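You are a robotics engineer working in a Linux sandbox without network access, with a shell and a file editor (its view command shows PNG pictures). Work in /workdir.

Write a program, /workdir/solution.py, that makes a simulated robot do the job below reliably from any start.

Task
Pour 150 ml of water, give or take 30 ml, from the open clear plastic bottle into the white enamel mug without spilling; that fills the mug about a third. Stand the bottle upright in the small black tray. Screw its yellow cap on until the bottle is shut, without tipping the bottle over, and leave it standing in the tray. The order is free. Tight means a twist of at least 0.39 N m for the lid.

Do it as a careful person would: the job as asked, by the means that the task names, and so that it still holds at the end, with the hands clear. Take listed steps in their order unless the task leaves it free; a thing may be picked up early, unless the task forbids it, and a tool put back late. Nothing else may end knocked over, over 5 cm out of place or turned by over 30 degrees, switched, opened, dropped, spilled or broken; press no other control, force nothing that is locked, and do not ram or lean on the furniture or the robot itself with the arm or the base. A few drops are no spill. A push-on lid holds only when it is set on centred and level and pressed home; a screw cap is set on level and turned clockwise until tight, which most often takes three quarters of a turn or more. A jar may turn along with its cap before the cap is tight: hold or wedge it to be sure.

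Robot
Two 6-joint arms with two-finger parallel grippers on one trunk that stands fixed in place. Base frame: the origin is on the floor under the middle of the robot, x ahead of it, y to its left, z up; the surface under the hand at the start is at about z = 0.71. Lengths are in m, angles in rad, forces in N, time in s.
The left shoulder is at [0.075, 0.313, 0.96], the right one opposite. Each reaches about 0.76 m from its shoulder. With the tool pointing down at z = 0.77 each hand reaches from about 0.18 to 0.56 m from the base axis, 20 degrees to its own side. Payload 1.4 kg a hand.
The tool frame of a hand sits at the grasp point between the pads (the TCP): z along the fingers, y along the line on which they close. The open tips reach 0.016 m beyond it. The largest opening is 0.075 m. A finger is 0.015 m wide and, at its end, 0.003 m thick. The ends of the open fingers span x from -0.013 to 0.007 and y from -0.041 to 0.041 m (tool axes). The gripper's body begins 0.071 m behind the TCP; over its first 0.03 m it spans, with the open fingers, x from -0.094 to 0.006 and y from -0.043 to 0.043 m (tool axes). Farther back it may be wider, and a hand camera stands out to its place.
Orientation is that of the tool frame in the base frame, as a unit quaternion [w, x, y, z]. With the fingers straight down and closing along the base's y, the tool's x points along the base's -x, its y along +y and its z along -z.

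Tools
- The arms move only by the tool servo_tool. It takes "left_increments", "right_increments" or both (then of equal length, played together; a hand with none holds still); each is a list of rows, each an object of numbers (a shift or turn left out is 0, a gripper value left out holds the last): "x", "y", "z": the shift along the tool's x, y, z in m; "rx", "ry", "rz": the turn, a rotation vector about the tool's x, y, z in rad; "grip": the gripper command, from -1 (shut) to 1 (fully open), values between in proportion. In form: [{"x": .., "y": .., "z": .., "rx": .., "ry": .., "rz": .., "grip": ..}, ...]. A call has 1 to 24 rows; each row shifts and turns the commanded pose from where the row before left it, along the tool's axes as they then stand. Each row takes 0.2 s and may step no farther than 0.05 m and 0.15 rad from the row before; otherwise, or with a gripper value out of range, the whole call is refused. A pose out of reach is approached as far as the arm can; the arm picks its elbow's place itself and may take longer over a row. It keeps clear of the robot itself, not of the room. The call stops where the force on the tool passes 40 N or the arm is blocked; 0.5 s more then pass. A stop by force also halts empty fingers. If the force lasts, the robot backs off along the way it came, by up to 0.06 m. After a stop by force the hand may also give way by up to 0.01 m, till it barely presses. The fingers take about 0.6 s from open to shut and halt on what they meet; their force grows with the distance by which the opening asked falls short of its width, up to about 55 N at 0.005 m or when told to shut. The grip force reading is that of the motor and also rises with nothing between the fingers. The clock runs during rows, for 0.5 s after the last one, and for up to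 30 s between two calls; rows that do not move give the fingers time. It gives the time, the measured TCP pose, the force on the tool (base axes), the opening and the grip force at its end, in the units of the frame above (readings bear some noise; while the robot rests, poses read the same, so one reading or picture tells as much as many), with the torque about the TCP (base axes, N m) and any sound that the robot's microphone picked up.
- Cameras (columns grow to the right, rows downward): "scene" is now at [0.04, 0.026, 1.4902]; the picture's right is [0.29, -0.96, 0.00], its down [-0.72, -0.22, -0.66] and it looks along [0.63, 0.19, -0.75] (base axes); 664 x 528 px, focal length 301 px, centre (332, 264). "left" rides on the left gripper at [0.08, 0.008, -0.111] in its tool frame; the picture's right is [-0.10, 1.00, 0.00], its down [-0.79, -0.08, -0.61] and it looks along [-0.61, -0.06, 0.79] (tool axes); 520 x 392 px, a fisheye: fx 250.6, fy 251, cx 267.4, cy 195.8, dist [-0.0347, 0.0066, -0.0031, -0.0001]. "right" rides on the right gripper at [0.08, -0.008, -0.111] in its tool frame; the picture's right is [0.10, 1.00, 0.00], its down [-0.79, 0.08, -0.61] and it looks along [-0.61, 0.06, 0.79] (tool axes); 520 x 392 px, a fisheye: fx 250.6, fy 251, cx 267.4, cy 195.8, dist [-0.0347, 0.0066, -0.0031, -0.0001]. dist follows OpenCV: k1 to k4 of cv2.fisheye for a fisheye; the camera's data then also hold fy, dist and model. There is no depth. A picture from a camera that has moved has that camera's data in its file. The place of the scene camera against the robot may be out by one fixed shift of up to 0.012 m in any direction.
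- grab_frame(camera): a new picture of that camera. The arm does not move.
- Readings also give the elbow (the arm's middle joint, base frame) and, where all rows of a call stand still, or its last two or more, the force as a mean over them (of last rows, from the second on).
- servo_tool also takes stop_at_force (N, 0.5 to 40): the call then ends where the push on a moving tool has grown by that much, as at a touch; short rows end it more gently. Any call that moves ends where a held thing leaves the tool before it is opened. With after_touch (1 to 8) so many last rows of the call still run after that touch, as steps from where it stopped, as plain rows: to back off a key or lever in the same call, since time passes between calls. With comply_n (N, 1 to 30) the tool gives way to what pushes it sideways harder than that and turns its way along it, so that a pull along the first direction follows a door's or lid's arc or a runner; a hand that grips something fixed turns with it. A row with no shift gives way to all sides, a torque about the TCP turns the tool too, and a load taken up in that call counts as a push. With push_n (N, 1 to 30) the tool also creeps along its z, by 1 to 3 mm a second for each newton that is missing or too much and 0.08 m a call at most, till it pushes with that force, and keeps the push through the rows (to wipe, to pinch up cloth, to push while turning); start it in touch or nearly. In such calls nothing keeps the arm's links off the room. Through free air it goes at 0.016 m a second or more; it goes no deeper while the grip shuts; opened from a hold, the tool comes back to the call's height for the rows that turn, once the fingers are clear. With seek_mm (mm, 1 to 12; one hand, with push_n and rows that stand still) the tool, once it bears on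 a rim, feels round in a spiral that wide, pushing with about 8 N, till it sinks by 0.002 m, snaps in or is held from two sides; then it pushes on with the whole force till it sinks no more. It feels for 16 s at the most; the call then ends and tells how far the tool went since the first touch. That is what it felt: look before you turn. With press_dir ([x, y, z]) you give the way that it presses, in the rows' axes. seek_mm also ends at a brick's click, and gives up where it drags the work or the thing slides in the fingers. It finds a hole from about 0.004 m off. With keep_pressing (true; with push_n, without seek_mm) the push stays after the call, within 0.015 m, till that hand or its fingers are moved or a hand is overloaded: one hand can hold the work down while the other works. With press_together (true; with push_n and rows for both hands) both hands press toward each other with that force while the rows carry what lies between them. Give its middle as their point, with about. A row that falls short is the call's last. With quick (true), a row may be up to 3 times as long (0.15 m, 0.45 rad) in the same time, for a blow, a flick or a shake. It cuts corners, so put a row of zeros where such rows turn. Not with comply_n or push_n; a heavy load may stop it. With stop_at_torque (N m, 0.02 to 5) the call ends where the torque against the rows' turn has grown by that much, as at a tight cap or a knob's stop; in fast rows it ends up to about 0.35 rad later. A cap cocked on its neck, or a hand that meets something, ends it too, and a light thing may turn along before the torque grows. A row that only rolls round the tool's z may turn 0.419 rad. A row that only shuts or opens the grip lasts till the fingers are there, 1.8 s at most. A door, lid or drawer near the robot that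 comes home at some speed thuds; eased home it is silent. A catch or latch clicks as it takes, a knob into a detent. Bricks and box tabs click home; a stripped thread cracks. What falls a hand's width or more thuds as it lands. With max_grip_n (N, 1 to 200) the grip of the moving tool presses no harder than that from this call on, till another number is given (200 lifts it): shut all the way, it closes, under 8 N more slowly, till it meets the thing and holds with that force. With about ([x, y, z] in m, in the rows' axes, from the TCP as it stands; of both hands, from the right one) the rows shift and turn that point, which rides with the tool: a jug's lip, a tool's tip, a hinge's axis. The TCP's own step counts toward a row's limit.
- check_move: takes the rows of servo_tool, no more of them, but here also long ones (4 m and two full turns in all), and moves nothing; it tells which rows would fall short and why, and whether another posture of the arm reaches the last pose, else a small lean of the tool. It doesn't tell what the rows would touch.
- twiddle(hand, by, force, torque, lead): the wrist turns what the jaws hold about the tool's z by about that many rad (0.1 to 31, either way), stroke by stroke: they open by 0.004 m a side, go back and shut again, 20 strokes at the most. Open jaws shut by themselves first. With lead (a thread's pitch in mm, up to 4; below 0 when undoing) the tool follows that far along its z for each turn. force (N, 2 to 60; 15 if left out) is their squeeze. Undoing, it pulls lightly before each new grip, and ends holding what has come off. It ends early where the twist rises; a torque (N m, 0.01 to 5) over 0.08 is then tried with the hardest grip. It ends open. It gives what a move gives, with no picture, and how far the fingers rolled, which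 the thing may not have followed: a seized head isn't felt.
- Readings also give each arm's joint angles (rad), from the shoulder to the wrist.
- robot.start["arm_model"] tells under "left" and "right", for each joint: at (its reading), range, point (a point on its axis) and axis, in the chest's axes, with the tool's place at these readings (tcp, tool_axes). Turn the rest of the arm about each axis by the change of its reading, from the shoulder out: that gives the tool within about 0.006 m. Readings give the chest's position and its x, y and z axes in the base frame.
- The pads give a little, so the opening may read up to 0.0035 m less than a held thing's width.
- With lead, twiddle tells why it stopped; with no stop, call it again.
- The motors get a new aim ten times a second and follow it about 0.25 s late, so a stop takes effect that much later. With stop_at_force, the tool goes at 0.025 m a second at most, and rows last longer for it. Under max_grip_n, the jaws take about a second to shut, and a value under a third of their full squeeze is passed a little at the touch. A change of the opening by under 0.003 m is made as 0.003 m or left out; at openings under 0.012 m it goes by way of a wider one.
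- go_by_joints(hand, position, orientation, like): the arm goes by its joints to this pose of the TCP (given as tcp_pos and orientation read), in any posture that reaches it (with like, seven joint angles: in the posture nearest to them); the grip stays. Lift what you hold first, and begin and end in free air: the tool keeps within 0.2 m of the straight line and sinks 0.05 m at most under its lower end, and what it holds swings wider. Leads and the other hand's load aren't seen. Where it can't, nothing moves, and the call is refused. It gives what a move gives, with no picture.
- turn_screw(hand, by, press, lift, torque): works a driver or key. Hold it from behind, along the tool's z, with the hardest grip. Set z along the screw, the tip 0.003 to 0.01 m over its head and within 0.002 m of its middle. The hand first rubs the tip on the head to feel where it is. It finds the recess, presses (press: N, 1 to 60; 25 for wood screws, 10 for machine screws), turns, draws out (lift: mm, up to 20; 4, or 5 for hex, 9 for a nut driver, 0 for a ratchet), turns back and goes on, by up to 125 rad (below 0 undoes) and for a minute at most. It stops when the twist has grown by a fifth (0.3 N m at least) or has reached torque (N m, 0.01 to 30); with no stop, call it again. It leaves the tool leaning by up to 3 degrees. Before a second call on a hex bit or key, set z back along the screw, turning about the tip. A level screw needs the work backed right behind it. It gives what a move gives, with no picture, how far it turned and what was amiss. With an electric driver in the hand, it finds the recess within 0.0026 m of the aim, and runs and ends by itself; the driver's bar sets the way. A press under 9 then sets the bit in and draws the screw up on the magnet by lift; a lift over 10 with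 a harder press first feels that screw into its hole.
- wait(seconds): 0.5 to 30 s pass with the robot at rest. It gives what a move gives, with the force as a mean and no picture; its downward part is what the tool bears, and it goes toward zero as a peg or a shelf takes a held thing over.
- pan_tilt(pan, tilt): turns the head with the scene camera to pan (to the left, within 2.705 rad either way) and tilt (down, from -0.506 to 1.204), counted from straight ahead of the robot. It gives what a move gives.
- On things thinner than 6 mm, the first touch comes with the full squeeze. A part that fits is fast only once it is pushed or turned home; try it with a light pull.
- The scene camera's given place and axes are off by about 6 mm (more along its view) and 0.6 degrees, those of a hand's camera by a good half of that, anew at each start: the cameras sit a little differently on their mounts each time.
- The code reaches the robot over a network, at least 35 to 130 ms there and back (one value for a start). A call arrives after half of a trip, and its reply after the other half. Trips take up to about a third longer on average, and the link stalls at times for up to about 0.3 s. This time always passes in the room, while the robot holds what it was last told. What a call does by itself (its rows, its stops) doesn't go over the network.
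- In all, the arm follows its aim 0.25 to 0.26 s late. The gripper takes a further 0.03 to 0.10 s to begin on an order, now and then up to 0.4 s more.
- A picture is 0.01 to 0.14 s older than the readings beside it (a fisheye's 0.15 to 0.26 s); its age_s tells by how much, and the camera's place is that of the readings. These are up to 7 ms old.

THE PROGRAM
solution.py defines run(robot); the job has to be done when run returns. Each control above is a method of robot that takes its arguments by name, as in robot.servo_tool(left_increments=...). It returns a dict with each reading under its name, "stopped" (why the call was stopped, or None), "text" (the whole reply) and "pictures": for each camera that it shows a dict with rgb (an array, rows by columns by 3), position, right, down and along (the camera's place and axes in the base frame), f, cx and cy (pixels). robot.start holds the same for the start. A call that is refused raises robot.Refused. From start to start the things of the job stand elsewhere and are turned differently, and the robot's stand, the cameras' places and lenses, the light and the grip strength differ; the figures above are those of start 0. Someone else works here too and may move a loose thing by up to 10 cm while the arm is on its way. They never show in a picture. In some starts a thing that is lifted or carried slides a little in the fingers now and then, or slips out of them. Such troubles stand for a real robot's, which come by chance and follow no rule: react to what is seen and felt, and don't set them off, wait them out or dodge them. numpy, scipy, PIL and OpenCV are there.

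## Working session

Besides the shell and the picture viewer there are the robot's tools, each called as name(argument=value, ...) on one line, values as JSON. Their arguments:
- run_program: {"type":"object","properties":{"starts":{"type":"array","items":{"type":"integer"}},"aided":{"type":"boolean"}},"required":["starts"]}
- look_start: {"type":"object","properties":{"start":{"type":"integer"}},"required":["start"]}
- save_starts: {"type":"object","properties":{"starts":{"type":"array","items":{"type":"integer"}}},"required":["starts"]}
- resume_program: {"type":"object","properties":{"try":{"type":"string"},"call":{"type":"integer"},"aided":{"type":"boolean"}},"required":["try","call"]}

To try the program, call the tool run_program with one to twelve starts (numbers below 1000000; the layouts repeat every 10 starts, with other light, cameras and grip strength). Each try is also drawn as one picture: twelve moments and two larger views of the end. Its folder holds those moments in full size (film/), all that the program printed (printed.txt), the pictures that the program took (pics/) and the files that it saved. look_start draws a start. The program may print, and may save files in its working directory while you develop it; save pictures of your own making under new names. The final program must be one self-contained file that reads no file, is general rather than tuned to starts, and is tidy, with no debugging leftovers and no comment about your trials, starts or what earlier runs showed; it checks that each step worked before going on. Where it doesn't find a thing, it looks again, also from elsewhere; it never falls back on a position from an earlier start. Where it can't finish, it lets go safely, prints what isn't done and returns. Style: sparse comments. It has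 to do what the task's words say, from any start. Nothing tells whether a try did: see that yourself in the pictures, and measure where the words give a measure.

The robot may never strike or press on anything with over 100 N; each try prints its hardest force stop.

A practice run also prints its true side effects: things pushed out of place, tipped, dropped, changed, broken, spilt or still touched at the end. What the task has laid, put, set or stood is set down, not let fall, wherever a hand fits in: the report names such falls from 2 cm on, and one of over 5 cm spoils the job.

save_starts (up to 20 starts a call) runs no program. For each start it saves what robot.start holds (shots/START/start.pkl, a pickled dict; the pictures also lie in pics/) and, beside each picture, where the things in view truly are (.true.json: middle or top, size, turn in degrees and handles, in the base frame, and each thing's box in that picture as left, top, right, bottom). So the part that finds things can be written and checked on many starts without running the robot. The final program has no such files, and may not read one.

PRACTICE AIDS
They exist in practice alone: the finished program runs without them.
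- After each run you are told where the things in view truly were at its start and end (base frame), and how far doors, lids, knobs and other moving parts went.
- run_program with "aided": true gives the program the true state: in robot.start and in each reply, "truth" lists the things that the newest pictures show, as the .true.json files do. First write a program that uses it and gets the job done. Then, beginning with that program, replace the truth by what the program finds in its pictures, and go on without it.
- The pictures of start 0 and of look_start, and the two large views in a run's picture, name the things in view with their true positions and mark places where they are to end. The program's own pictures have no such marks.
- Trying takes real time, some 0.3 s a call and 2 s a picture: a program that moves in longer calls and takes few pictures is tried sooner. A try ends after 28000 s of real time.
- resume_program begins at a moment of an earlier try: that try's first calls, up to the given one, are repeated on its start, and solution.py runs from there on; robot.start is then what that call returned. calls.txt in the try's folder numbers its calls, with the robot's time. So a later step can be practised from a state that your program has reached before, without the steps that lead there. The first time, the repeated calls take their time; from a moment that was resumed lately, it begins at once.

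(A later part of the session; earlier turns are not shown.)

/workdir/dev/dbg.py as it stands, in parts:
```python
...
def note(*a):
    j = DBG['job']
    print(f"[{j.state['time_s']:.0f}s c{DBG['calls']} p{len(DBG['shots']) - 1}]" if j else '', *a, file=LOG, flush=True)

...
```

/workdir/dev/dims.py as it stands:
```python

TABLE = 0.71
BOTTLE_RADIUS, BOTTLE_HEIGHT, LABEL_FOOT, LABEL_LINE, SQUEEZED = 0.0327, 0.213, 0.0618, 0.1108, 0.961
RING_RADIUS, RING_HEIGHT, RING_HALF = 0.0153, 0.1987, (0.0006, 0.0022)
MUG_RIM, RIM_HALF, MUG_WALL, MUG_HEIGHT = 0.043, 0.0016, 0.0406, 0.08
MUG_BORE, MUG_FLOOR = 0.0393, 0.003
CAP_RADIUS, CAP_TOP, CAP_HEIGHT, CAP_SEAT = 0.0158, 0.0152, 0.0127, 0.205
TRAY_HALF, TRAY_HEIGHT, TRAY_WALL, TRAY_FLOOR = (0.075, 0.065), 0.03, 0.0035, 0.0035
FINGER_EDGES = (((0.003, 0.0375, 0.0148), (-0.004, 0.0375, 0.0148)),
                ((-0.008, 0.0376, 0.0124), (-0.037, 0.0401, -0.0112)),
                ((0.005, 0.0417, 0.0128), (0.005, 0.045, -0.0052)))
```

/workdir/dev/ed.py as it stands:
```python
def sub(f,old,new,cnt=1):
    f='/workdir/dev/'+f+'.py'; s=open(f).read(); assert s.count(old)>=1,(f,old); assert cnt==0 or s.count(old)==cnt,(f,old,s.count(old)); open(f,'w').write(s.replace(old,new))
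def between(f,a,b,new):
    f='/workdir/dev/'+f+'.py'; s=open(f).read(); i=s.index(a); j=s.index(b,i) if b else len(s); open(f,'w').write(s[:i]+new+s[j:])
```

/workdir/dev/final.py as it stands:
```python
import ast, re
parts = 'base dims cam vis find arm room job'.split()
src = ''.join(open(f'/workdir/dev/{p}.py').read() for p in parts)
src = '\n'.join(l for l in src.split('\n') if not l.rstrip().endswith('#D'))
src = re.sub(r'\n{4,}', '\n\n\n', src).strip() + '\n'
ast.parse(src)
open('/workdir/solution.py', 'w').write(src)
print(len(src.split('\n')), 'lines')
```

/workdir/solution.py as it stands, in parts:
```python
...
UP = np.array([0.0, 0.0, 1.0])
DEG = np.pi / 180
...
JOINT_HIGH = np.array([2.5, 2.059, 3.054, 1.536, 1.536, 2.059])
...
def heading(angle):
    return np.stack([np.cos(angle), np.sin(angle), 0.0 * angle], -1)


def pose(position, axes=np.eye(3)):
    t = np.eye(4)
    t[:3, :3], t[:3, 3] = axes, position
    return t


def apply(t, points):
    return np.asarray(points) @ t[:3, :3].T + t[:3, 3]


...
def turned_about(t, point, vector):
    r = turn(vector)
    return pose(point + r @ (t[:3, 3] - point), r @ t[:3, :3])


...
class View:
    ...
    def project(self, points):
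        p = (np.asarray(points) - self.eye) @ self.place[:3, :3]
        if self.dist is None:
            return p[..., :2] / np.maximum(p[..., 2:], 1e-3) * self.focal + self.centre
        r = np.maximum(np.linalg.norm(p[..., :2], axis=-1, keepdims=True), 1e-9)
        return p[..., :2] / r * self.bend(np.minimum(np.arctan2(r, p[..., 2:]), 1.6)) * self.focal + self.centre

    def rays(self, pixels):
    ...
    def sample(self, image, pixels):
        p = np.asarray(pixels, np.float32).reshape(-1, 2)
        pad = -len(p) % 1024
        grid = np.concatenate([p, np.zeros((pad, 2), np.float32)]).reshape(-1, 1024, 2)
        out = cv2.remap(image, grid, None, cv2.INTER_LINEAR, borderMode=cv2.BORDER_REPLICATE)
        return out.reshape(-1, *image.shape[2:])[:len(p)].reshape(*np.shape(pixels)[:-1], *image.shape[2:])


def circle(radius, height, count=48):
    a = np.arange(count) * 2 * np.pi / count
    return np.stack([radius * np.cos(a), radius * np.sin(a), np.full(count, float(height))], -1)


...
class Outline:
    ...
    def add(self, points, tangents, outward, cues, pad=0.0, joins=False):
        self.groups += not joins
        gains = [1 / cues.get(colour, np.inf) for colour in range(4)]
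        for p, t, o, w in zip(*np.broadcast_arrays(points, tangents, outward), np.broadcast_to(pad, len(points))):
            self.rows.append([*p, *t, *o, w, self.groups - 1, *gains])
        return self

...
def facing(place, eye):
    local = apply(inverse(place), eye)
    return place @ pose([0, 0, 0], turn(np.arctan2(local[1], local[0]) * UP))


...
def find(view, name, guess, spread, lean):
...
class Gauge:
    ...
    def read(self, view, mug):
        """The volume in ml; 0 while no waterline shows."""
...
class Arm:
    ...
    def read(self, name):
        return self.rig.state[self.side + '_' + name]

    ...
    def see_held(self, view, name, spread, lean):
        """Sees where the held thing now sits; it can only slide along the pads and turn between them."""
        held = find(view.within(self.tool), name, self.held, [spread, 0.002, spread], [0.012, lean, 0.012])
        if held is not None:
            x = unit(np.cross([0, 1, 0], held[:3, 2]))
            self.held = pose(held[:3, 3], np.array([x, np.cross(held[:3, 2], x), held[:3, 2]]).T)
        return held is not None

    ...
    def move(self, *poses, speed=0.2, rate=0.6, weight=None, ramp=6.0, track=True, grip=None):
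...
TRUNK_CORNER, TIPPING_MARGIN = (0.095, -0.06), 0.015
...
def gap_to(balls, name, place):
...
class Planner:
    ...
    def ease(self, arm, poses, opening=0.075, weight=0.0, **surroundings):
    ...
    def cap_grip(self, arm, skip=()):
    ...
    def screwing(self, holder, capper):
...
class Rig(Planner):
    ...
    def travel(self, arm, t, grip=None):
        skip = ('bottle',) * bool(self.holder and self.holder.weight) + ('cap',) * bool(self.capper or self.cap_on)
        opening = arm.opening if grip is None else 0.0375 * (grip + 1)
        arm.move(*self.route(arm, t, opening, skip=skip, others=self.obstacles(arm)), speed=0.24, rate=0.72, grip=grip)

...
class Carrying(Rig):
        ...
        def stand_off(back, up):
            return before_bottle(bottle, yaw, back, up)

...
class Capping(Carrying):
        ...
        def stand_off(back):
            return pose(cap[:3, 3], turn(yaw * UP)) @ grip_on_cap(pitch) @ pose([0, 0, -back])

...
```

```bash
cd /workdir && cat > dev/unused.py <<'EOF'
import ast, re, collections
src = open('/workdir/solution.py').read()
tree = ast.parse(src)
names = collections.Counter(re.findall(r'[A-Za-z_]\w*', src))
defs = set()
for n in ast.walk(tree):
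    if isinstance(n, (ast.FunctionDef, ast.ClassDef)): defs.add(n.name)
for n in tree.body:
    if isinstance(n, ast.Assign):
        for t in n.targets:
            for m in ast.walk(t):
                if isinstance(m, ast.Name): defs.add(m.id)
    if isinstance(n,(ast.Import,ast.ImportFrom)):
        for a in n.names: defs.add(a.asname or a.name)
loads = collections.Counter()
for n in ast.walk(tree):
    if isinstance(n, ast.Name) and isinstance(n.ctx, ast.Load): loads[n.id]+=1
    if isinstance(n, ast.Attribute) and isinstance(n.ctx, ast.Load): loads[n.attr]+=1
print('unused defs', [d for d in defs if not loads[d]])
stores = {n.attr for n in ast.walk(tree) if isinstance(n, ast.Attribute) and isinstance(n.ctx, ast.Store)}
print('unused attrs', [s for s in stores if not loads[s]])
for f in ast.walk(tree):
    if isinstance(f, ast.FunctionDef):
        used = {n.id for n in ast.walk(f) if isinstance(n, ast.Name) and isinstance(n.ctx, ast.Load)}
        st = {n.id for n in ast.walk(f) if isinstance(n, ast.Name) and isinstance(n.ctx, ast.Store)} | {a.arg for a in f.args.args + f.args.kwonlyargs}
        u = st - used - {'self', '_'}
        if u: print(f.name, u)
import builtins
alln = {n.id for n in ast.walk(tree) if isinstance(n, ast.Name) and isinstance(n.ctx, ast.Store)} | defs | {a.arg for n in ast.walk(tree) if isinstance(n, ast.arguments) for a in n.args + n.kwonlyargs + [x for x in (n.vararg, n.kwarg) if x]} | set(dir(builtins))
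print('undefined', {n.id for n in ast.walk(tree) if isinstance(n, ast.Name) and isinstance(n.ctx, ast.Load)} - alln)
print('long lines', [(i+1,len(l)) for i,l in enumerate(src.split('\n')) if len(l) > 140])
EOF
python3 dev/unused.py; grep -n "on_level\|\.rays(" dev/{base,dims,cam,vis,find,arm,room,job,dbg}.py; grep -n "#D" dev/{base,dims,cam,vis,find,arm,room,job}.py | grep -n "seen\|ease" | head -20
```

```text
unused defs ['run', 'on_level']
unused attrs []
finger_outline {'eye'}
pick_cap {'ease'}
close_bottle {'ease'}
undefined {'trouble'}
long lines [(796, 141), (900, 149), (902, 147), (1049, 141), (1182, 143), (1416, 141)]
dev/cam.py:60:    def on_level(self, pixels, height):
dev/cam.py:61:        d = self.rays(pixels)
22:dev/job.py:357:            note('      volume', round(self.volume), 'seen', round(seen), 'step', round(step, 1), 'lost', round(lost))  #D
24:dev/job.py:386:            note('cap grip', ease, yaw / DEG, pitch / DEG)  #D
26:dev/job.py:420:        note('    cap in hand', seen, (inverse(self.cap_grasp) @ arm.held)[:3, 3] * 1000, turn_vector((inverse(self.cap_grasp) @ arm.held)[:3, :3]) / DEG)  #D
27:dev/job.py:440:        note('screwing', ease, hold_yaw / DEG, yaw / DEG, stroke / DEG)  #D
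```

```bash
cd /workdir && mkdir -p bak && for p in base dims cam vis find arm room job; do cp dev/$p.py bak/${p}_040.py; done && cat dev/ed.py && sed -n 45,66p dev/cam.py && sed -n 380,392p dev/job.py && sed -n 414,442p dev/job.py && grep -n "gaps = \[gap_to\|raised = \[\|legs = \[\[\|self.travel(arm, max((stand_off\|grips = {arm\|for a in np.linspace(0, angle" dev/{room,job}.py; head -8 dev/base.py; head -3 dev/dims.py; tail -3 dev/base.py
```

```text
def sub(f,old,new,cnt=1):
    f='/workdir/dev/'+f+'.py'; s=open(f).read(); assert s.count(old)>=1,(f,old); assert cnt==0 or s.count(old)==cnt,(f,old,s.count(old)); open(f,'w').write(s.replace(old,new))
def between(f,a,b,new):
    f='/workdir/dev/'+f+'.py'; s=open(f).read(); i=s.index(a); j=s.index(b,i) if b else len(s); open(f,'w').write(s[:i]+new+s[j:])
        if self.dist is None:
            return p[..., :2] / np.maximum(p[..., 2:], 1e-3) * self.focal + self.centre
        r = np.maximum(np.linalg.norm(p[..., :2], axis=-1, keepdims=True), 1e-9)
        return p[..., :2] / r * self.bend(np.minimum(np.arctan2(r, p[..., 2:]), 1.6)) * self.focal + self.centre

    def rays(self, pixels):
        m = (np.asarray(pixels, float) - self.centre) / self.focal
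        if self.dist is None:
            return unit(np.concatenate([m, np.ones_like(m[..., :1])], -1)) @ self.place[:3, :3].T
        r = np.maximum(np.linalg.norm(m, axis=-1, keepdims=True), 1e-9)
        angle = r.copy()
        for _ in range(8):
            angle = angle + r - self.bend(angle)
        return np.concatenate([m / r * np.sin(angle), np.cos(angle)], -1) @ self.place[:3, :3].T

    def on_level(self, pixels, height):
        d = self.rays(pixels)
        return self.eye + d * (height - self.eye[2]) / np.minimum(d[..., 2:], -1e-3)

    def sample(self, image, pixels):
        p = np.asarray(pixels, np.float32).reshape(-1, 2)
        pad = -len(p) % 1024
        def stand_off(back):
            return pose(cap[:3, 3], turn(yaw * UP)) @ grip_on_cap(pitch) @ pose([0, 0, -back])

        cap = self.things['cap']
        for spread in (0.04, 0.02):
            ease, yaw, pitch = self.cap_grip(arm, skip)
            note('cap grip', ease, yaw / DEG, pitch / DEG)  #D
            self.travel(arm, shifted(stand_off(0.12), 0.02 * UP), grip=CAP_OPEN)
            self.align(arm, 'cap', spread)
        arm.held = self.cap_grasp = inverse(grip_on_cap(pitch))
        try:
            for back, spread in ((0.04, 0.012), (0.015, 0.006)):
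                arm.move(stand_off(back), speed=0.08)
            raise Trouble('the fingers did not close on the cap')

    def measure_cap(self, arm, view, spread, lean):
        if arm.opening < 0.026:
            raise Trouble('the cap has left the fingers')
        seen = arm.see_held(view, 'cap', spread, lean)
        note('    cap in hand', seen, (inverse(self.cap_grasp) @ arm.held)[:3, 3] * 1000, turn_vector((inverse(self.cap_grasp) @ arm.held)[:3, :3]) / DEG)  #D
        return seen

    def put_cap_down(self):
        arm = self.capper
        spots = self.things['cap'][:3, 3] + grid([0, -0.04], [0, -0.05, 0.05], [0])
        poses = [pose(spot, turn((arm.bearing(spot) + offset) * UP)) @ inverse(arm.held) for spot in spots for offset in spaced(1.0, 11)]
        t = max(poses, key=lambda t: self.ease(arm, [t, t @ pose([0, 0, -0.1])], CAP_OPENING, skip=('cap',), others=self.obstacles(arm)))
        self.travel(arm, shifted(t @ pose([0, 0, -0.08]), 0.02 * UP))
        arm.move(shifted(t, 0.02 * UP), speed=0.08)
        arm.move(shifted(t, -0.012 * UP), speed=0.03)
        self.withdraw(arm, CAP_OPEN)

    def close_bottle(self):
        if not self.capper and not self.cap_on:
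            self.fetch_cap()
        self.put_bottle_in_tray()
        arm, holder, bottle = self.screwer, self.other(self.screwer), self.things['bottle']
        arm.held = arm.held if self.capper else self.cap_grasp
        ease, hold_yaw, yaw, stroke = self.screwing(holder, arm)
        note('screwing', ease, hold_yaw / DEG, yaw / DEG, stroke / DEG)  #D
        stand_off = shifted(headed(bottle, yaw), 0.255 * UP - 0.11 * heading(yaw)) @ inverse(arm.held)
        self.travel(arm, stand_off, grip=None if self.capper else CAP_OPEN)
dev/room.py:101:        gaps = [gap_to(balls, name, place) - TIPPING_MARGIN * (name == 'bottle') for name, place in self.things.items() if name not in skip]
dev/room.py:207:            raised = [np.clip(q + lift * np.array([0, -1, 0, 1, 0, 0]), JOINT_LOW + 0.06, JOINT_HIGH - 0.06) for q, lift in zip((start, end), lifts)]
dev/room.py:209:            legs = [[chain(arm.base, q)[-1] for q in np.linspace(a, b, int(np.abs(b - a).max() / 0.07) + 2)[1:]] for a, b in zip(knots, knots[1:])]
dev/job.py:140:        self.travel(arm, max((stand_off(back, 0.06) for back in (0.16, 0.135, 0.11)), key=lambda t: min(self.ease(arm, [t]), 0.015)), grip=1)
dev/job.py:279:        grips = {arm: 0.03 if arm is self.holder else self.bottle_grip(arm, self.things['bottle'], self.bottle_weight)[0] for arm in self.arms}
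dev/job.py:524:        arm.move(*[turned_about(end, centre, a * UP) for a in np.linspace(0, angle, int(abs(angle) / 0.18) + 2)[1:]], track=False, **options)
import copy
import time  #D
import cv2
import numpy as np
from scipy import ndimage
from scipy.spatial.transform import Rotation

UP = np.array([0.0, 0.0, 1.0])

TABLE = 0.71
BOTTLE_RADIUS, BOTTLE_HEIGHT, LABEL_FOOT, LABEL_LINE, SQUEEZED = 0.0327, 0.213, 0.0618, 0.1108, 0.961
        frames.append(t)
    frames.append(t @ pose(LEVEL_TOOL @ HAND, LEVEL_TOOL))
    return frames
```

```bash
cd /workdir && python3 - <<'EOF'
exec(open('/workdir/dev/ed.py').read())
between('cam','    def rays(self','    def sample(self','')
sub('base','import copy\n','''"""Pours 150 ml from the bottle into the mug, stands the bottle in the tray and screws its cap on.

Things are found by fitting their outlines to pictures. Poses are 4 x 4 matrices in the base frame.
"""
import copy
''')
sub('base','import time  #D\nimport cv2','import time  #D\n\nimport cv2')
sub('dims','\nTABLE = 0.71','\n\nTABLE = 0.71')
sub('job',"""            ease, yaw, pitch = self.cap_grip(arm, skip)
            note('cap grip', ease, yaw / DEG, pitch / DEG)  #D""","""            _, yaw, pitch = self.cap_grip(arm, skip)
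            note('cap grip', _, yaw / DEG, pitch / DEG)  #D""")
sub('job',"""        ease, hold_yaw, yaw, stroke = self.screwing(holder, arm)
        note('screwing', ease,""","""        _, hold_yaw, yaw, stroke = self.screwing(holder, arm)
        note('screwing', _,""")
between('job',"        seen = arm.see_held(view, 'cap', spread, lean)","\n    def put_cap_down","        return arm.see_held(view, 'cap', spread, lean)\n")
sub('room',"""        gaps = [gap_to(balls, name, place) - TIPPING_MARGIN * (name == 'bottle') for name, place in self.things.items() if name not in skip]
""","""        gaps = [gap_to(balls, name, place) - TIPPING_MARGIN * (name == 'bottle')
                for name, place in self.things.items() if name not in skip]
""")
sub('room',"""JOINT_LOW + 0.06, JOINT_HIGH - 0.06) for q, lift in zip((start, end), lifts)]""","""JOINT_LOW + 0.06, JOINT_HIGH - 0.06)
                      for q, lift in zip((start, end), lifts)]""")
sub('room',"""/ 0.07) + 2)[1:]] for a, b in zip(knots, knots[1:])]""","""/ 0.07) + 2)[1:]]
                    for a, b in zip(knots, knots[1:])]""")
sub('job',"""        self.travel(arm, max((stand_off(back, 0.06) for back in (0.16, 0.135, 0.11)), key=lambda t: min(self.ease(arm, [t]), 0.015)), grip=1)
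""","""        lookouts = [stand_off(back, 0.06) for back in (0.16, 0.135, 0.11)]
        self.travel(arm, max(lookouts, key=lambda t: min(self.ease(arm, [t]), 0.015)), grip=1)
""")
sub('job',"""self.bottle_weight)[0] for arm in self.arms}
        pours""","""self.bottle_weight)[0]
                 for arm in self.arms}
        pours""")
sub('job',"""        arm.move(*[turned_about(end, centre, a * UP) for a in np.linspace(0, angle, int(abs(angle) / 0.18) + 2)[1:]], track=False, **options)
""","""        angles = np.linspace(0, angle, int(abs(angle) / 0.18) + 2)[1:]
        arm.move(*[turned_about(end, centre, a * UP) for a in angles], track=False, **options)
""")
EOF
python3 dev/final.py && python3 dev/unused.py && sed -n 1,14p solution.py && sed -n 86,98p solution.py && grep -n "note(\|time\.\|open(\|pickle\|truth" solution.py; python3 -c "import solution"
```

```text
1490 lines
unused defs ['run']
unused attrs []
finger_outline {'eye'}
undefined {'trouble'}
long lines [(789, 141)]
"""Pours 150 ml from the bottle into the mug, stands the bottle in the tray and screws its cap on.

Things are found by fitting their outlines to pictures. Poses are 4 x 4 matrices in the base frame.
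"""
import copy

import cv2
import numpy as np
from scipy import ndimage
from scipy.spatial.transform import Rotation

UP = np.array([0.0, 0.0, 1.0])
DEG = np.pi / 180
LEVEL_TOOL = np.array([[0.0, 0.0, 1.0], [0.0, 1.0, 0.0], [-1.0, 0.0, 0.0]])


def chain(base, q):
    t = pose(base, turn(q[0] * UP)) @ pose([SHOULDER, 0, 0], turn([0, q[1], 0]))
    frames = [t]
    for offset, vector in (([0, 0, UPPER_ARM], [0, q[2] - np.pi / 2, 0]), ([FOREARM[0], 0, FOREARM[1]], [0, q[3], 0]),
                           ([WRIST, 0, 0], [0, 0, q[4]]), ([0, 0, 0], [q[5], 0, 0])):
        t = t @ pose(offset, turn(vector))
        frames.append(t)
    frames.append(t @ pose(LEVEL_TOOL @ HAND, LEVEL_TOOL))
    return frames
```

run_program(starts=[1000,1001,1002,1003,1004,1005,1006,1007,1008,1009], aided=false)

```text
start 1000: the program ran to its end; ended at 319 s after 270 calls; force stops 0; side effects: none; picture: runs/040_start1000/film.png
truly, at the start (base frame, m): water bottle middle [0.539, 0.193, 0.816], turned -158.0 degrees; enamel mug middle [0.624, -0.088, 0.75], turned -89.0 degrees; small tray middle [0.489, -0.07, 0.725], turned 99.0 degrees; scrap scale tare button middle [0.429, -0.32, 0.729], slid to -0.0 (shut 0.0, open 0.002); scrap scale middle [0.515, -0.265, 0.719], turned -90.0 degrees; finished copper bundle middle [0.5, -0.46, 0.737], turned -105.0 degrees; copper bin middle [0.52, -0.455, 0.752], turned -90.0 degrees; finished copper bundle middle [0.585, -0.45, 0.737], turned -80.0 degrees; plastic bin middle [0.52, -0.625, 0.752], turned -90.0 degrees; pliers handle middle [0.769, -0.212, 0.721], turned to 0.0 degrees (shut 0.0, open 32.0); lid middle [0.62, 0.03, 0.716], turned -90.0 degrees; combination pliers middle [0.815, -0.222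, 0.72], turned -138.0 degrees
truly, at the end (base frame, m): water bottle middle [0.497, -0.076, 0.82], turned 133.0 degrees; enamel mug middle [0.624, -0.088, 0.75], turned -89.0 degrees; small tray middle [0.489, -0.072, 0.725], turned 99.0 degrees; scrap scale tare button middle [0.429, -0.32, 0.729], slid to -0.0 (shut 0.0, open 0.002); copper wire ball middle [0.421, 0.487, 0.728], turned -62.0 degrees; finished copper bundle middle [0.5, -0.46, 0.737], turned -105.0 degrees; plain winding frame middle [0.5, 0.581, 0.791], turned -53.0 degrees; copper bin middle [0.52, -0.455, 0.752], turned -90.0 degrees; copper wire middle [0.557, 0.544, 0.771]; nearly stripped stator middle [0.533, 0.606, 0.791], turned -53.0 degrees; lid middle [0.497, -0.076, 0.924], turned 50.0 degrees; scrap scale middle [0.515, -0.265, 0.719], turned -90.0 degrees; finished copper bundle middle [0.585, -0.45, 0.737], turned -80.0 degrees; terminal winding frame middle [0.566, 0.631, 0.792], turned -53.0 degrees; plastic bin middle [0.52, -0.625, 0.752], turned -90.0 degrees
truly, parts that move: scrap scale tare button slides from 0 (shut) to 2 (open) mm: -0 at the start, -0 to -0 on the way, -0 at the end; pliers handle turns from 0 (shut) to 32 (open) degrees: 0 at the start, 0 to 0 on the way, 0 at the end
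Done: about 146 ml are in the mug and the shut bottle stands in the tray.

start 1001: the program ran to its end; ended at 376 s after 314 calls; force stops 0; side effects: none; picture: runs/040_start1001/film.png
truly, at the start (base frame, m): water bottle middle [0.521, 0.209, 0.816], turned -91.0 degrees; enamel mug middle [0.72, -0.045, 0.75], turned -90.0 degrees; small tray middle [0.523, 0.005, 0.725], turned 9.0 degrees; scrap scale tare button middle [0.479, -0.27, 0.729], slid to -0.0 (shut 0.0, open 0.002); finished copper bundle middle [0.55, -0.41, 0.737], turned -105.0 degrees; scrap scale middle [0.565, -0.215, 0.719], turned -90.0 degrees; copper bin middle [0.57, -0.405, 0.752], turned -90.0 degrees; finished copper bundle middle [0.635, -0.4, 0.737], turned -80.0 degrees; plastic bin middle [0.57, -0.575, 0.752], turned -90.0 degrees
truly, at the end (base frame, m): water bottle middle [0.53, 0.013, 0.82], turned -135.0 degrees; enamel mug middle [0.72, -0.045, 0.75], turned -90.0 degrees; small tray middle [0.524, 0.005, 0.725], turned 9.0 degrees; scrap scale tare button middle [0.479, -0.27, 0.729], slid to -0.0 (shut 0.0, open 0.002); finished copper bundle middle [0.55, -0.41, 0.737], turned -105.0 degrees; copper wire ball middle [0.471, 0.537, 0.728], turned -62.0 degrees; copper bin middle [0.57, -0.405, 0.752], turned -90.0 degrees; plain winding frame middle [0.55, 0.631, 0.791], turned -53.0 degrees; plastic bin middle [0.57, -0.575, 0.752], turned -90.0 degrees; finished copper bundle middle [0.635, -0.4, 0.737], turned -80.0 degrees; scrap scale middle [0.565, -0.215, 0.719], turned -90.0 degrees; copper wire middle [0.607, 0.594, 0.771]; nearly stripped stator middle [0.583, 0.656, 0.791], turned -53.0 degrees; lid middle [0.53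, 0.013, 0.924], turned 20.0 degrees
truly, parts that move: scrap scale tare button slides from 0 (shut) to 2 (open) mm: -0 at the start, -0 to -0 on the way, -0 at the end; pliers handle turns from 0 (shut) to 32 (open) degrees: 0 at the start, 0 to 0 on the way, 0 at the end
Done: about 153 ml are in the mug and the shut bottle stands in the tray.

start 1002: the program ran to its end; ended at 378 s after 303 calls; force stops 0; side effects: none; picture: runs/040_start1002/film.png
truly, at the start (base frame, m): water bottle middle [0.524, 0.126, 0.816], turned 86.0 degrees; enamel mug middle [0.618, -0.137, 0.75], turned 88.0 degrees; small tray middle [0.473, -0.071, 0.725], turned -105.0 degrees; scrap scale tare button middle [0.429, -0.37, 0.729], slid to -0.0 (shut 0.0, open 0.002); scrap scale middle [0.515, -0.315, 0.719], turned -90.0 degrees; copper wire ball middle [0.421, 0.437, 0.728], turned -62.0 degrees; copper wire middle [0.557, 0.494, 0.771]; plain winding frame middle [0.5, 0.531, 0.791], turned -53.0 degrees; finished copper bundle middle [0.5, -0.51, 0.737], turned -105.0 degrees; copper bin middle [0.52, -0.505, 0.752], turned -90.0 degrees; nearly stripped stator middle [0.533, 0.556, 0.791], turned -53.0 degrees; finished copper bundle middle [0.585, -0.5, 0.737], turned -80.0 degrees; terminal winding frame middle [0.566, 0.581, 0.792], turned -53.0 degrees; lid middle [0.62, -0.02, 0.716], turned -90.0 degrees; pliers handle middle [0.769, -0.262, 0.721], turned to 0.0 degrees (shut 0.0, open 32.0); plastic bin middle [0.52, -0.675, 0.752], turned -90.0 degrees
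truly, at the end (base frame, m): water bottle middle [0.469, -0.066, 0.82], turned 135.0 degrees; enamel mug middle [0.618, -0.137, 0.75], turned 88.0 degrees; small tray middle [0.473, -0.072, 0.725], turned -105.0 degrees; scrap scale tare button middle [0.429, -0.37, 0.729], slid to -0.0 (shut 0.0, open 0.002); copper wire ball middle [0.421, 0.437, 0.728], turned -62.0 degrees; plain winding frame middle [0.5, 0.531, 0.791], turned -53.0 degrees; nearly stripped stator middle [0.533, 0.556, 0.791], turned -53.0 degrees; finished copper bundle middle [0.5, -0.51, 0.737], turned -105.0 degrees; copper wire middle [0.557, 0.494, 0.771]; copper bin middle [0.52, -0.505, 0.752], turned -90.0 degrees; scrap scale middle [0.515, -0.315, 0.719], turned -90.0 degrees; terminal winding frame middle [0.566, 0.581, 0.792], turned -53.0 degrees; lid middle [0.469, -0.066, 0.924], turned 5.0 degrees; finished copper bundle middle [0.585, -0.5, 0.737], turned -80.0 degrees; plastic bin middle [0.52, -0.675, 0.752], turned -90.0 degrees
truly, parts that move: scrap scale tare button slides from 0 (shut) to 2 (open) mm: -0 at the start, -0 to -0 on the way, -0 at the end; pliers handle turns from 0 (shut) to 32 (open) degrees: 0 at the start, 0 to 0 on the way, 0 at the end
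Trouble: the right arm stopped in row 3 (right hand): the held thing left the tool; the commanded pose is now the measured one.
Done: about 155 ml are in the mug and the shut bottle stands in the tray.

start 1003: the program ran to its end; ended at 313 s after 263 calls; force stops 0; side effects: none; picture: runs/040_start1003/film.png
truly, at the start (base frame, m): water bottle middle [0.538, 0.203, 0.816], turned 133.0 degrees; enamel mug middle [0.687, -0.024, 0.75], turned -93.0 degrees; small tray middle [0.516, 0.005, 0.725], turned -34.0 degrees; scrap scale tare button middle [0.479, -0.27, 0.729], slid to -0.0 (shut 0.0, open 0.002); finished copper bundle middle [0.55, -0.41, 0.737], turned -105.0 degrees; scrap scale middle [0.565, -0.215, 0.719], turned -90.0 degrees; copper bin middle [0.57, -0.405, 0.752], turned -90.0 degrees; finished copper bundle middle [0.635, -0.4, 0.737], turned -80.0 degrees; plastic bin middle [0.57, -0.575, 0.752], turned -90.0 degrees
truly, at the end (base frame, m): water bottle middle [0.517, 0.003, 0.82], turned 65.0 degrees; enamel mug middle [0.687, -0.024, 0.75], turned -93.0 degrees; small tray middle [0.515, 0.003, 0.725], turned -35.0 degrees; scrap scale tare button middle [0.479, -0.27, 0.729], slid to -0.0 (shut 0.0, open 0.002); copper wire ball middle [0.471, 0.537, 0.728], turned -62.0 degrees; finished copper bundle middle [0.55, -0.41, 0.737], turned -105.0 degrees; copper bin middle [0.57, -0.405, 0.752], turned -90.0 degrees; plain winding frame middle [0.55, 0.631, 0.791], turned -53.0 degrees; plastic bin middle [0.57, -0.575, 0.752], turned -90.0 degrees; finished copper bundle middle [0.635, -0.4, 0.737], turned -80.0 degrees; scrap scale middle [0.565, -0.215, 0.719], turned -90.0 degrees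; copper wire middle [0.607, 0.594, 0.771]; lid middle [0.517, 0.003, 0.924], turned 33.0 degrees; nearly stripped stator middle [0.583, 0.656, 0.791], turned -53.0 degrees
truly, parts that move: scrap scale tare button slides from 0 (shut) to 2 (open) mm: -0 at the start, -0 to -0 on the way, -0 at the end; pliers handle turns from 0 (shut) to 32 (open) degrees: 0 at the start, 0 to 0 on the way, 0 at the end
Done: about 148 ml are in the mug and the shut bottle stands in the tray.

start 1004: the program ran to its end; ended at 357 s after 284 calls; force stops 0; side effects: none; picture: runs/040_start1004/film.png
truly, at the start (base frame, m): water bottle middle [0.651, -0.007, 0.816], turned 175.0 degrees; enamel mug middle [0.72, -0.195, 0.75], turned -90.0 degrees; small tray middle [0.507, 0.011, 0.725], turned -1.0 degrees; copper wire ball middle [0.471, 0.387, 0.728], turned -62.0 degrees; plain winding frame middle [0.55, 0.481, 0.791], turned -53.0 degrees; nearly stripped stator middle [0.583, 0.506, 0.791], turned -53.0 degrees; copper wire middle [0.607, 0.443, 0.771]; terminal winding frame middle [0.616, 0.531, 0.792], turned -53.0 degrees
truly, at the end (base frame, m): water bottle middle [0.503, 0.015, 0.82], turned 161.0 degrees; enamel mug middle [0.72, -0.195, 0.75], turned -90.0 degrees; small tray middle [0.508, 0.01, 0.725], turned -1.0 degrees; copper wire ball middle [0.471, 0.387, 0.728], turned -62.0 degrees; scrap scale tare button middle [0.479, -0.42, 0.729], slid to -0.0 (shut 0.0, open 0.002); plain winding frame middle [0.55, 0.481, 0.791], turned -53.0 degrees; nearly stripped stator middle [0.583, 0.506, 0.791], turned -53.0 degrees; copper wire middle [0.607, 0.443, 0.771]; terminal winding frame middle [0.616, 0.531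, 0.792], turned -53.0 degrees; scrap scale middle [0.565, -0.365, 0.719], turned -90.0 degrees; finished copper bundle middle [0.55, -0.56, 0.737], turned -105.0 degrees; copper bin middle [0.57, -0.555, 0.752], turned -90.0 degrees; lid middle [0.503, 0.015, 0.924], turned 68.0 degrees
truly, parts that move: scrap scale tare button slides from 0 (shut) to 2 (open) mm: -0 at the start, -0 to -0 on the way, -0 at the end; pliers handle turns from 0 (shut) to 32 (open) degrees: 0 at the start, 0 to 0 on the way, 0 at the end
Done: about 143 ml are in the mug and the shut bottle stands in the tray.

start 1005: the program ran to its end; ended at 423 s after 336 calls; force stops 0; side effects: none; picture: runs/040_start1005/film.png
truly, at the start (base frame, m): water bottle middle [0.547, 0.179, 0.816], turned -58.0 degrees; enamel mug middle [0.72, -0.145, 0.75], turned -90.0 degrees; small tray middle [0.527, 0.026, 0.725], turned -75.0 degrees; scrap scale tare button middle [0.479, -0.37, 0.729], slid to -0.0 (shut 0.0, open 0.002); scrap scale middle [0.565, -0.315, 0.719], turned -90.0 degrees; finished copper bundle middle [0.55, -0.51, 0.737], turned -105.0 degrees; copper bin middle [0.57, -0.505, 0.752], turned -90.0 degrees; finished copper bundle middle [0.635, -0.5, 0.737], turned -80.0 degrees; lid middle [0.67, -0.02, 0.716], turned -90.0 degrees; copper wire ball middle [0.471, 0.437, 0.728], turned -62.0 degrees; plastic bin middle [0.57, -0.675, 0.752], turned -90.0 degrees
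truly, at the end (base frame, m): water bottle middle [0.53, 0.038, 0.82], turned -158.0 degrees; enamel mug middle [0.72, -0.145, 0.75], turned -90.0 degrees; small tray middle [0.529, 0.023, 0.725], turned -75.0 degrees; copper wire ball middle [0.471, 0.437, 0.728], turned -62.0 degrees; scrap scale tare button middle [0.479, -0.37, 0.729], slid to -0.0 (shut 0.0, open 0.002); plain winding frame middle [0.55, 0.531, 0.791], turned -53.0 degrees; nearly stripped stator middle [0.583, 0.556, 0.791], turned -53.0 degrees; copper wire middle [0.607, 0.494, 0.771]; finished copper bundle middle [0.55, -0.51, 0.737], turned -105.0 degrees; scrap scale middle [0.565, -0.315, 0.719], turned -90.0 degrees; terminal winding frame middle [0.616, 0.581, 0.792], turned -53.0 degrees; copper bin middle [0.57, -0.505, 0.752], turned -90.0 degrees; lid middle [0.53, 0.038, 0.924], turned 61.0 degrees
truly, parts that move: scrap scale tare button slides from 0 (shut) to 2 (open) mm: -0 at the start, -0 to -0 on the way, -0 at the end; pliers handle turns from 0 (shut) to 32 (open) degrees: 0 at the start, 0 to 0 on the way, 0 at the end
Done: about 155 ml are in the mug and the shut bottle stands in the tray.

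start 1006: the program ran to its end; ended at 307 s after 252 calls; force stops 0; side effects: none; picture: runs/040_start1006/film.png
truly, at the start (base frame, m): water bottle middle [0.453, 0.178, 0.816], turned -29.0 degrees; enamel mug middle [0.607, -0.116, 0.75], turned -77.0 degrees; small tray middle [0.486, 0.049, 0.725], turned -175.0 degrees; scrap scale tare button middle [0.429, -0.37, 0.729], slid to -0.0 (shut 0.0, open 0.002); scrap scale middle [0.515, -0.315, 0.719], turned -90.0 degrees; finished copper bundle middle [0.5, -0.51, 0.737], turned -105.0 degrees; copper bin middle [0.52, -0.505, 0.752], turned -90.0 degrees; finished copper bundle middle [0.585, -0.5, 0.737], turned -80.0 degrees; lid middle [0.62, -0.02, 0.716], turned -90.0 degrees; pliers handle middle [0.769, -0.262, 0.721], turned to 0.0 degrees (shut 0.0, open 32.0); plastic bin middle [0.52, -0.675, 0.752], turned -90.0 degrees; copper wire ball middle [0.421, 0.437, 0.728], turned -62.0 degrees; combination pliers middle [0.815, -0.272, 0.72], turned -138.0 degrees
truly, at the end (base frame, m): water bottle middle [0.493, 0.063, 0.82], turned -11.0 degrees; enamel mug middle [0.607, -0.116, 0.75], turned -77.0 degrees; small tray middle [0.486, 0.048, 0.725], turned -175.0 degrees; scrap scale tare button middle [0.429, -0.37, 0.729], slid to -0.0 (shut 0.0, open 0.002); copper wire ball middle [0.421, 0.437, 0.728], turned -62.0 degrees; plain winding frame middle [0.5, 0.531, 0.791], turned -53.0 degrees; finished copper bundle middle [0.5, -0.51, 0.737], turned -105.0 degrees; nearly stripped stator middle [0.533, 0.556, 0.791], turned -53.0 degrees; copper wire middle [0.557, 0.494, 0.771]; copper bin middle [0.52, -0.505, 0.752], turned -90.0 degrees; scrap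 scale middle [0.515, -0.315, 0.719], turned -90.0 degrees; terminal winding frame middle [0.566, 0.581, 0.792], turned -53.0 degrees; lid middle [0.493, 0.063, 0.924], turned 59.0 degrees; finished copper bundle middle [0.585, -0.5, 0.737], turned -80.0 degrees; plastic bin middle [0.52, -0.675, 0.752], turned -90.0 degrees
truly, parts that move: scrap scale tare button slides from 0 (shut) to 2 (open) mm: -0 at the start, -0 to -0 on the way, -0 at the end; pliers handle turns from 0 (shut) to 32 (open) degrees: 0 at the start, 0 to 0 on the way, 0 at the end
Done: about 155 ml are in the mug and the shut bottle stands in the tray.

start 1007: the program ran to its end; ended at 477 s after 369 calls; force stops 0; side effects: none; picture: runs/040_start1007/film.png
truly, at the start (base frame, m): water bottle middle [0.533, 0.28, 0.816], turned 174.0 degrees; enamel mug middle [0.72, -0.045, 0.75], turned -90.0 degrees; small tray middle [0.525, 0.017, 0.725], turned 59.0 degrees; scrap scale tare button middle [0.479, -0.27, 0.729], slid to -0.0 (shut 0.0, open 0.002); finished copper bundle middle [0.55, -0.41, 0.737], turned -105.0 degrees; scrap scale middle [0.565, -0.215, 0.719], turned -90.0 degrees; copper bin middle [0.57, -0.405, 0.752], turned -90.0 degrees; finished copper bundle middle [0.635, -0.4, 0.737], turned -80.0 degrees; plastic bin middle [0.57, -0.575, 0.752], turned -90.0 degrees; copper wire ball middle [0.471, 0.537, 0.728], turned -62.0 degrees; plain winding frame middle [0.55, 0.631, 0.791], turned -53.0 degrees
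truly, at the end (base frame, m): water bottle middle [0.528, 0.023, 0.82], turned 106.0 degrees; enamel mug middle [0.72, -0.045, 0.75], turned -90.0 degrees; small tray middle [0.524, 0.014, 0.725], turned 59.0 degrees; scrap scale tare button middle [0.479, -0.27, 0.729], slid to -0.0 (shut 0.0, open 0.002); finished copper bundle middle [0.55, -0.41, 0.737], turned -105.0 degrees; copper wire ball middle [0.471, 0.537, 0.728], turned -62.0 degrees; copper bin middle [0.57, -0.405, 0.752], turned -90.0 degrees; plastic bin middle [0.57, -0.575, 0.752], turned -90.0 degrees; plain winding frame middle [0.55, 0.631, 0.791], turned -53.0 degrees; lid middle [0.528, 0.023, 0.924], turned 22.0 degrees; finished copper bundle middle [0.635, -0.4, 0.737], turned -80.0 degrees; scrap scale middle [0.565, -0.215, 0.719], turned -90.0 degrees; copper wire middle [0.607, 0.594, 0.771]; nearly stripped stator middle [0.583, 0.656, 0.791], turned -53.0 degrees
truly, parts that move: scrap scale tare button slides from 0 (shut) to 2 (open) mm: -0 at the start, -0 to -0 on the way, -0 at the end; pliers handle turns from 0 (shut) to 32 (open) degrees: 0 at the start, 0 to 0 on the way, 0 at the end
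Trouble: the bottle has left the fingers.
Trouble: the right arm stopped in row 3 (right hand): the held thing left the tool; the commanded pose is now the measured one.
Done: about 138 ml are in the mug and the shut bottle stands in the tray.

start 1008: the program ran to its end; ended at 458 s after 373 calls; force stops 0; side effects: none; picture: runs/040_start1008/film.png
truly, at the start (base frame, m): water bottle middle [0.533, 0.135, 0.816], turned -18.0 degrees; enamel mug middle [0.72, -0.095, 0.75], turned -90.0 degrees; small tray middle [0.543, -0.087, 0.725], turned -7.0 degrees; scrap scale tare button middle [0.479, -0.32, 0.729], slid to -0.0 (shut 0.0, open 0.002); scrap scale middle [0.565, -0.265, 0.719], turned -90.0 degrees; finished copper bundle middle [0.55, -0.46, 0.737], turned -105.0 degrees; copper bin middle [0.57, -0.455, 0.752], turned -90.0 degrees; finished copper bundle middle [0.635, -0.45, 0.737], turned -80.0 degrees; plastic bin middle [0.57, -0.625, 0.752], turned -90.0 degrees
truly, at the end (base frame, m): water bottle middle [0.545, -0.082, 0.82], turned -89.0 degrees; enamel mug middle [0.72, -0.095, 0.75], turned -90.0 degrees; small tray middle [0.547, -0.086, 0.725], turned -7.0 degrees; scrap scale tare button middle [0.479, -0.32, 0.729], slid to -0.0 (shut 0.0, open 0.002); copper wire ball middle [0.471, 0.487, 0.728], turned -62.0 degrees; plain winding frame middle [0.55, 0.581, 0.791], turned -53.0 degrees; finished copper bundle middle [0.55, -0.46, 0.737], turned -105.0 degrees; copper bin middle [0.57, -0.455, 0.752], turned -90.0 degrees; lid middle [0.545, -0.082, 0.924], turned 8.0 degrees; nearly stripped stator middle [0.583, 0.606, 0.791], turned -53.0 degrees; copper wire middle [0.607, 0.544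, 0.771]; scrap scale middle [0.565, -0.265, 0.719], turned -90.0 degrees; terminal winding frame middle [0.616, 0.631, 0.792], turned -53.0 degrees; finished copper bundle middle [0.635, -0.45, 0.737], turned -80.0 degrees; plastic bin middle [0.57, -0.625, 0.752], turned -90.0 degrees
truly, parts that move: scrap scale tare button slides from 0 (shut) to 2 (open) mm: -0 at the start, -0 to -0 on the way, -0 at the end; pliers handle turns from 0 (shut) to 32 (open) degrees: 0 at the start, 0 to 0 on the way, 0 at the end
Trouble: the right arm stopped in row 3 (right hand): the held thing left the tool; the commanded pose is now the measured one.
Done: about 148 ml are in the mug and the shut bottle stands in the tray.

start 1009: the program ran to its end; ended at 327 s after 274 calls; force stops 0; side effects: none; picture: runs/040_start1009/film.png
truly, at the start (base frame, m): water bottle middle [0.555, 0.235, 0.816], turned 69.0 degrees; enamel mug middle [0.72, -0.045, 0.75], turned -90.0 degrees; small tray middle [0.495, -0.004, 0.725], turned 94.0 degrees; scrap scale tare button middle [0.479, -0.27, 0.729], slid to -0.0 (shut 0.0, open 0.002); finished copper bundle middle [0.55, -0.41, 0.737], turned -105.0 degrees; scrap scale middle [0.565, -0.215, 0.719], turned -90.0 degrees; copper bin middle [0.57, -0.405, 0.752], turned -90.0 degrees; finished copper bundle middle [0.635, -0.4, 0.737], turned -80.0 degrees; plastic bin middle [0.57, -0.575, 0.752], turned -90.0 degrees; copper wire ball middle [0.471, 0.537, 0.728], turned -62.0 degrees; plain winding frame middle [0.55, 0.631, 0.791], turned -53.0 degrees
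truly, at the end (base frame, m): water bottle middle [0.488, -0.012, 0.82], turned -13.0 degrees; enamel mug middle [0.72, -0.045, 0.75], turned -90.0 degrees; small tray middle [0.496, -0.004, 0.725], turned 94.0 degrees; scrap scale tare button middle [0.479, -0.27, 0.729], slid to -0.0 (shut 0.0, open 0.002); finished copper bundle middle [0.55, -0.41, 0.737], turned -105.0 degrees; copper wire ball middle [0.471, 0.537, 0.728], turned -62.0 degrees; copper bin middle [0.57, -0.405, 0.752], turned -90.0 degrees; plastic bin middle [0.57, -0.575, 0.752], turned -90.0 degrees; plain winding frame middle [0.55, 0.631, 0.791], turned -53.0 degrees; finished copper bundle middle [0.635, -0.4, 0.737], turned -80.0 degrees; scrap scale middle [0.565, -0.215, 0.719], turned -90.0 degrees; copper wire middle [0.607, 0.594, 0.771]; lid middle [0.488, -0.012, 0.924], turned 6.0 degrees; nearly stripped stator middle [0.583, 0.656, 0.791], turned -53.0 degrees
truly, parts that move: scrap scale tare button slides from 0 (shut) to 2 (open) mm: -0 at the start, -0 to -0 on the way, -0 at the end; pliers handle turns from 0 (shut) to 32 (open) degrees: 0 at the start, 0 to 0 on the way, 0 at the end
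Done: about 163 ml are in the mug and the shut bottle stands in the tray.
```

View /workdir/runs/040_start1007/film.png

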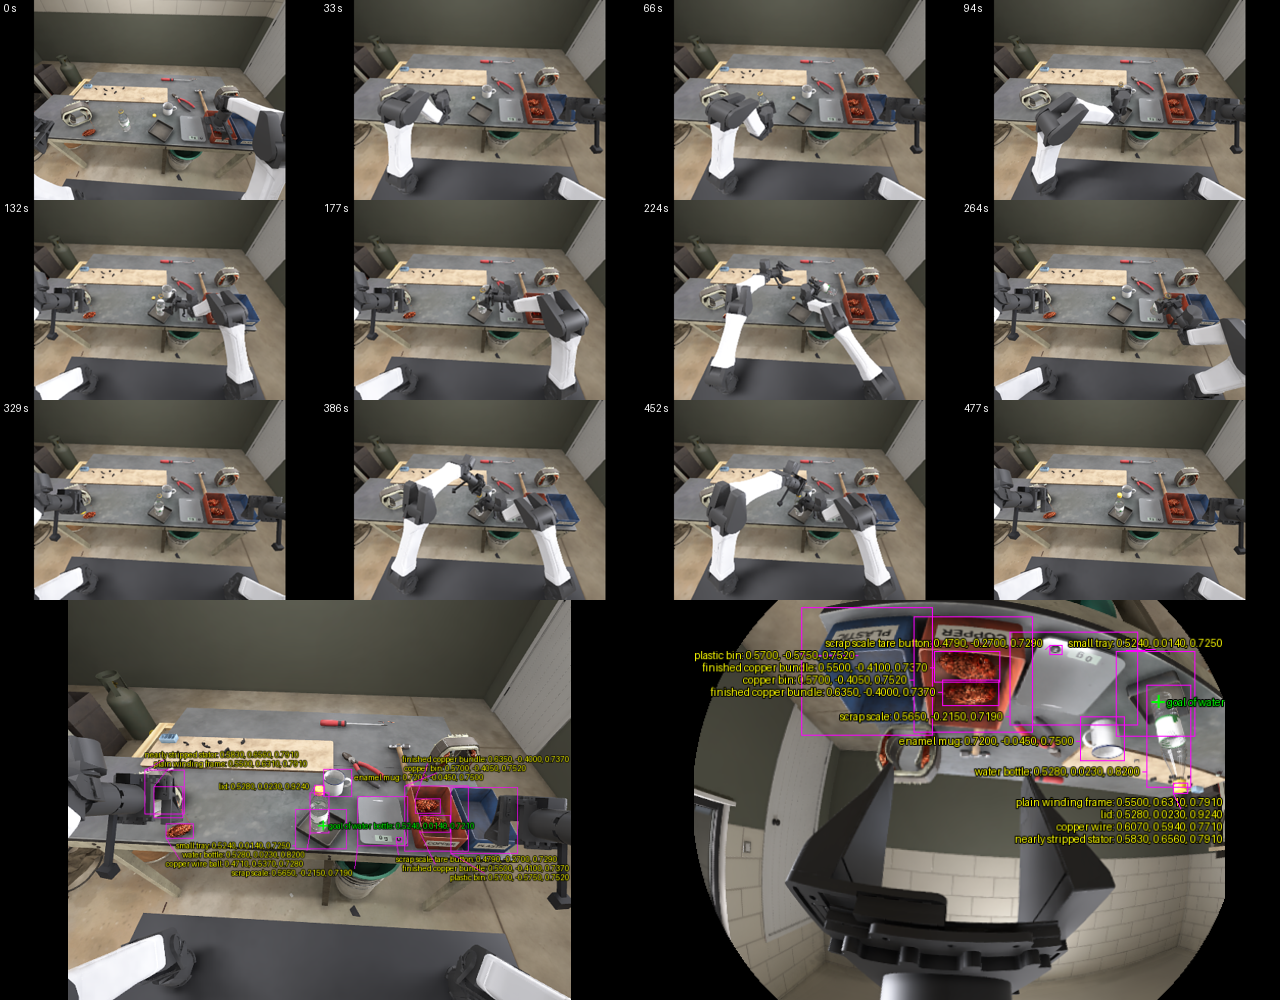

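```bash
cd /workdir && cp solution.py bak/final_040.py && ls runs/040_start1007 runs/040_start1007/film && ls runs/040_start1007/pics | wc -l && ls runs/040_start1007/pics | head -8 && head -12 runs/040_start1007/calls.txt && grep -n "left the tool\|thud\|sound" runs/040_start100*/calls.txt | head -20; cat dev/vols.py
```

```text
runs/040_start1007:
calls.txt
film
film.png
pics
printed.txt
solution.py

runs/040_start1007/film:
00_0s.png
01_33s.png
02_66s.png
03_94s.png
04_132s.png
05_177s.png
06_224s.png
07_264s.png
08_329s.png
09_386s.png
10_452s.png
11_477s.png
202
000_left.json
000_left.png
000_right.json
000_right.png
000_scene.json
000_scene.png
005_scene.json
005_scene.png
1 3.1 s servo_tool
2 6.6 s servo_tool
3 7.7 s pan_tilt
4 7.8 s grab_frame
5 17.0 s servo_tool
6 18.9 s servo_tool
7 20.0 s wait
8 20.1 s grab_frame
9 22.1 s servo_tool
10 23.1 s wait
11 23.2 s grab_frame
12 24.8 s servo_tool
import re,sys
for d in sys.argv[1:]:
    out=[]
    for l in open(d+'/log.txt'):
        m=re.search(r'\] tilt ([\d.]+) read ([\d.]+)',l)
        if m: t=m
        m=re.search(r'volume (\d+) seen (\d+)',l)
        if m and int(m[1]): out.append(f'{t[1]}/{t[2]}:{m[2]}')
        m=re.search(r'final volume ([\d.]+)',l)
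        if m: out.append(f'=>{float(m[1]):.0f}')
    print(d.split('/')[-1].replace('_start',':'),' '.join(out))
```

```bash
cd /workdir && cat > dev/levels.py <<'EOF'
import sys, glob, json, os, re
sys.path.insert(0, '/workdir')
import numpy as np, cv2
from PIL import Image
import solution as S
def load(p):
    d = json.load(open(p[:-4] + '.json')); d['rgb'] = np.array(Image.open(p).convert('RGB')); return d
tiles = []
for arg in sys.argv[1:]:
    run, x, y = arg.split(':')
    d = glob.glob(f'/workdir/runs/*_start{run}')[-1]
    mug = S.pose([float(x), float(y), 0.71])
    best = None
    pics = sorted(glob.glob(d + '/pics/*_left.png') + glob.glob(d + '/pics/*_right.png'))
    # the watcher: many pictures from one place
    places = {}
    for p in pics:
        j = json.load(open(p[:-4] + '.json'))
        places.setdefault((p.split('_')[-1], tuple(np.round(j['position'], 2))), []).append(p)
    groups = [g for g in places.values() if len(g) > 5 and json.load(open(g[0][:-4] + '.json'))['position'][2] > 0.9]
    groups.sort(key=lambda g: -len(g))
    g = max([g for g in groups if len(g) >= 0.0], key=len)
    v = S.View(load(g[-1]))
    m = S.find(v, 'mug', mug, 0.04, 0.06)
    m = S.facing(m, v.eye)
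    c = v.project(S.apply(m, 0.055 * S.UP)); k = 4; h = 46
    x0, y0 = int(c[0]) - h, int(c[1]) - h
    M = np.array([[k, 0, -k * x0 + (k - 1) / 2], [0, k, -k * y0 + (k - 1) / 2]], float)
    im = cv2.warpAffine(v.rgb, M, (2 * h * k, 2 * h * k), flags=cv2.INTER_CUBIC)
    im = np.clip((im.astype(float) - 60) * 1.35, 0, 255).astype(np.uint8)
    for ml, col in ((120, (255, 0, 0)), (180, (0, 160, 0))):
        z = S.MUG_FLOOR + ml * 1e-6 / (np.pi * S.MUG_BORE ** 2)
        for a in (-0.9, -0.6, -0.3, 0.3, 0.6, 0.9):
            q = v.project(S.apply(m, S.MUG_BORE * S.heading(np.pi + a) + z * S.UP))
            cv2.circle(im, tuple(int(round(t)) for t in M @ np.r_[q, 1]), 2, col, -1)
    cv2.putText(im, f'{run} {os.path.basename(g[-1])} n={len(g)}', (4, 16), 0, 0.5, (255, 255, 0), 1)
    tiles.append(im)
while len(tiles) % 4: tiles.append(tiles[0] * 0)
Image.fromarray(np.vstack([np.hstack(tiles[i:i + 4]) for i in range(0, len(tiles), 4)])).save('/workdir/dev/m0.png')
EOF
python3 dev/levels.py 1000:.624:-.088 1001:.72:-.045 1002:.618:-.137 1003:.687:-.024 1004:.72:-.195 1005:.72:-.145 1006:.607:-.116 1007:.72:-.045 1008:.72:-.095 1009:.72:-.045
```

```text
(no output)
```

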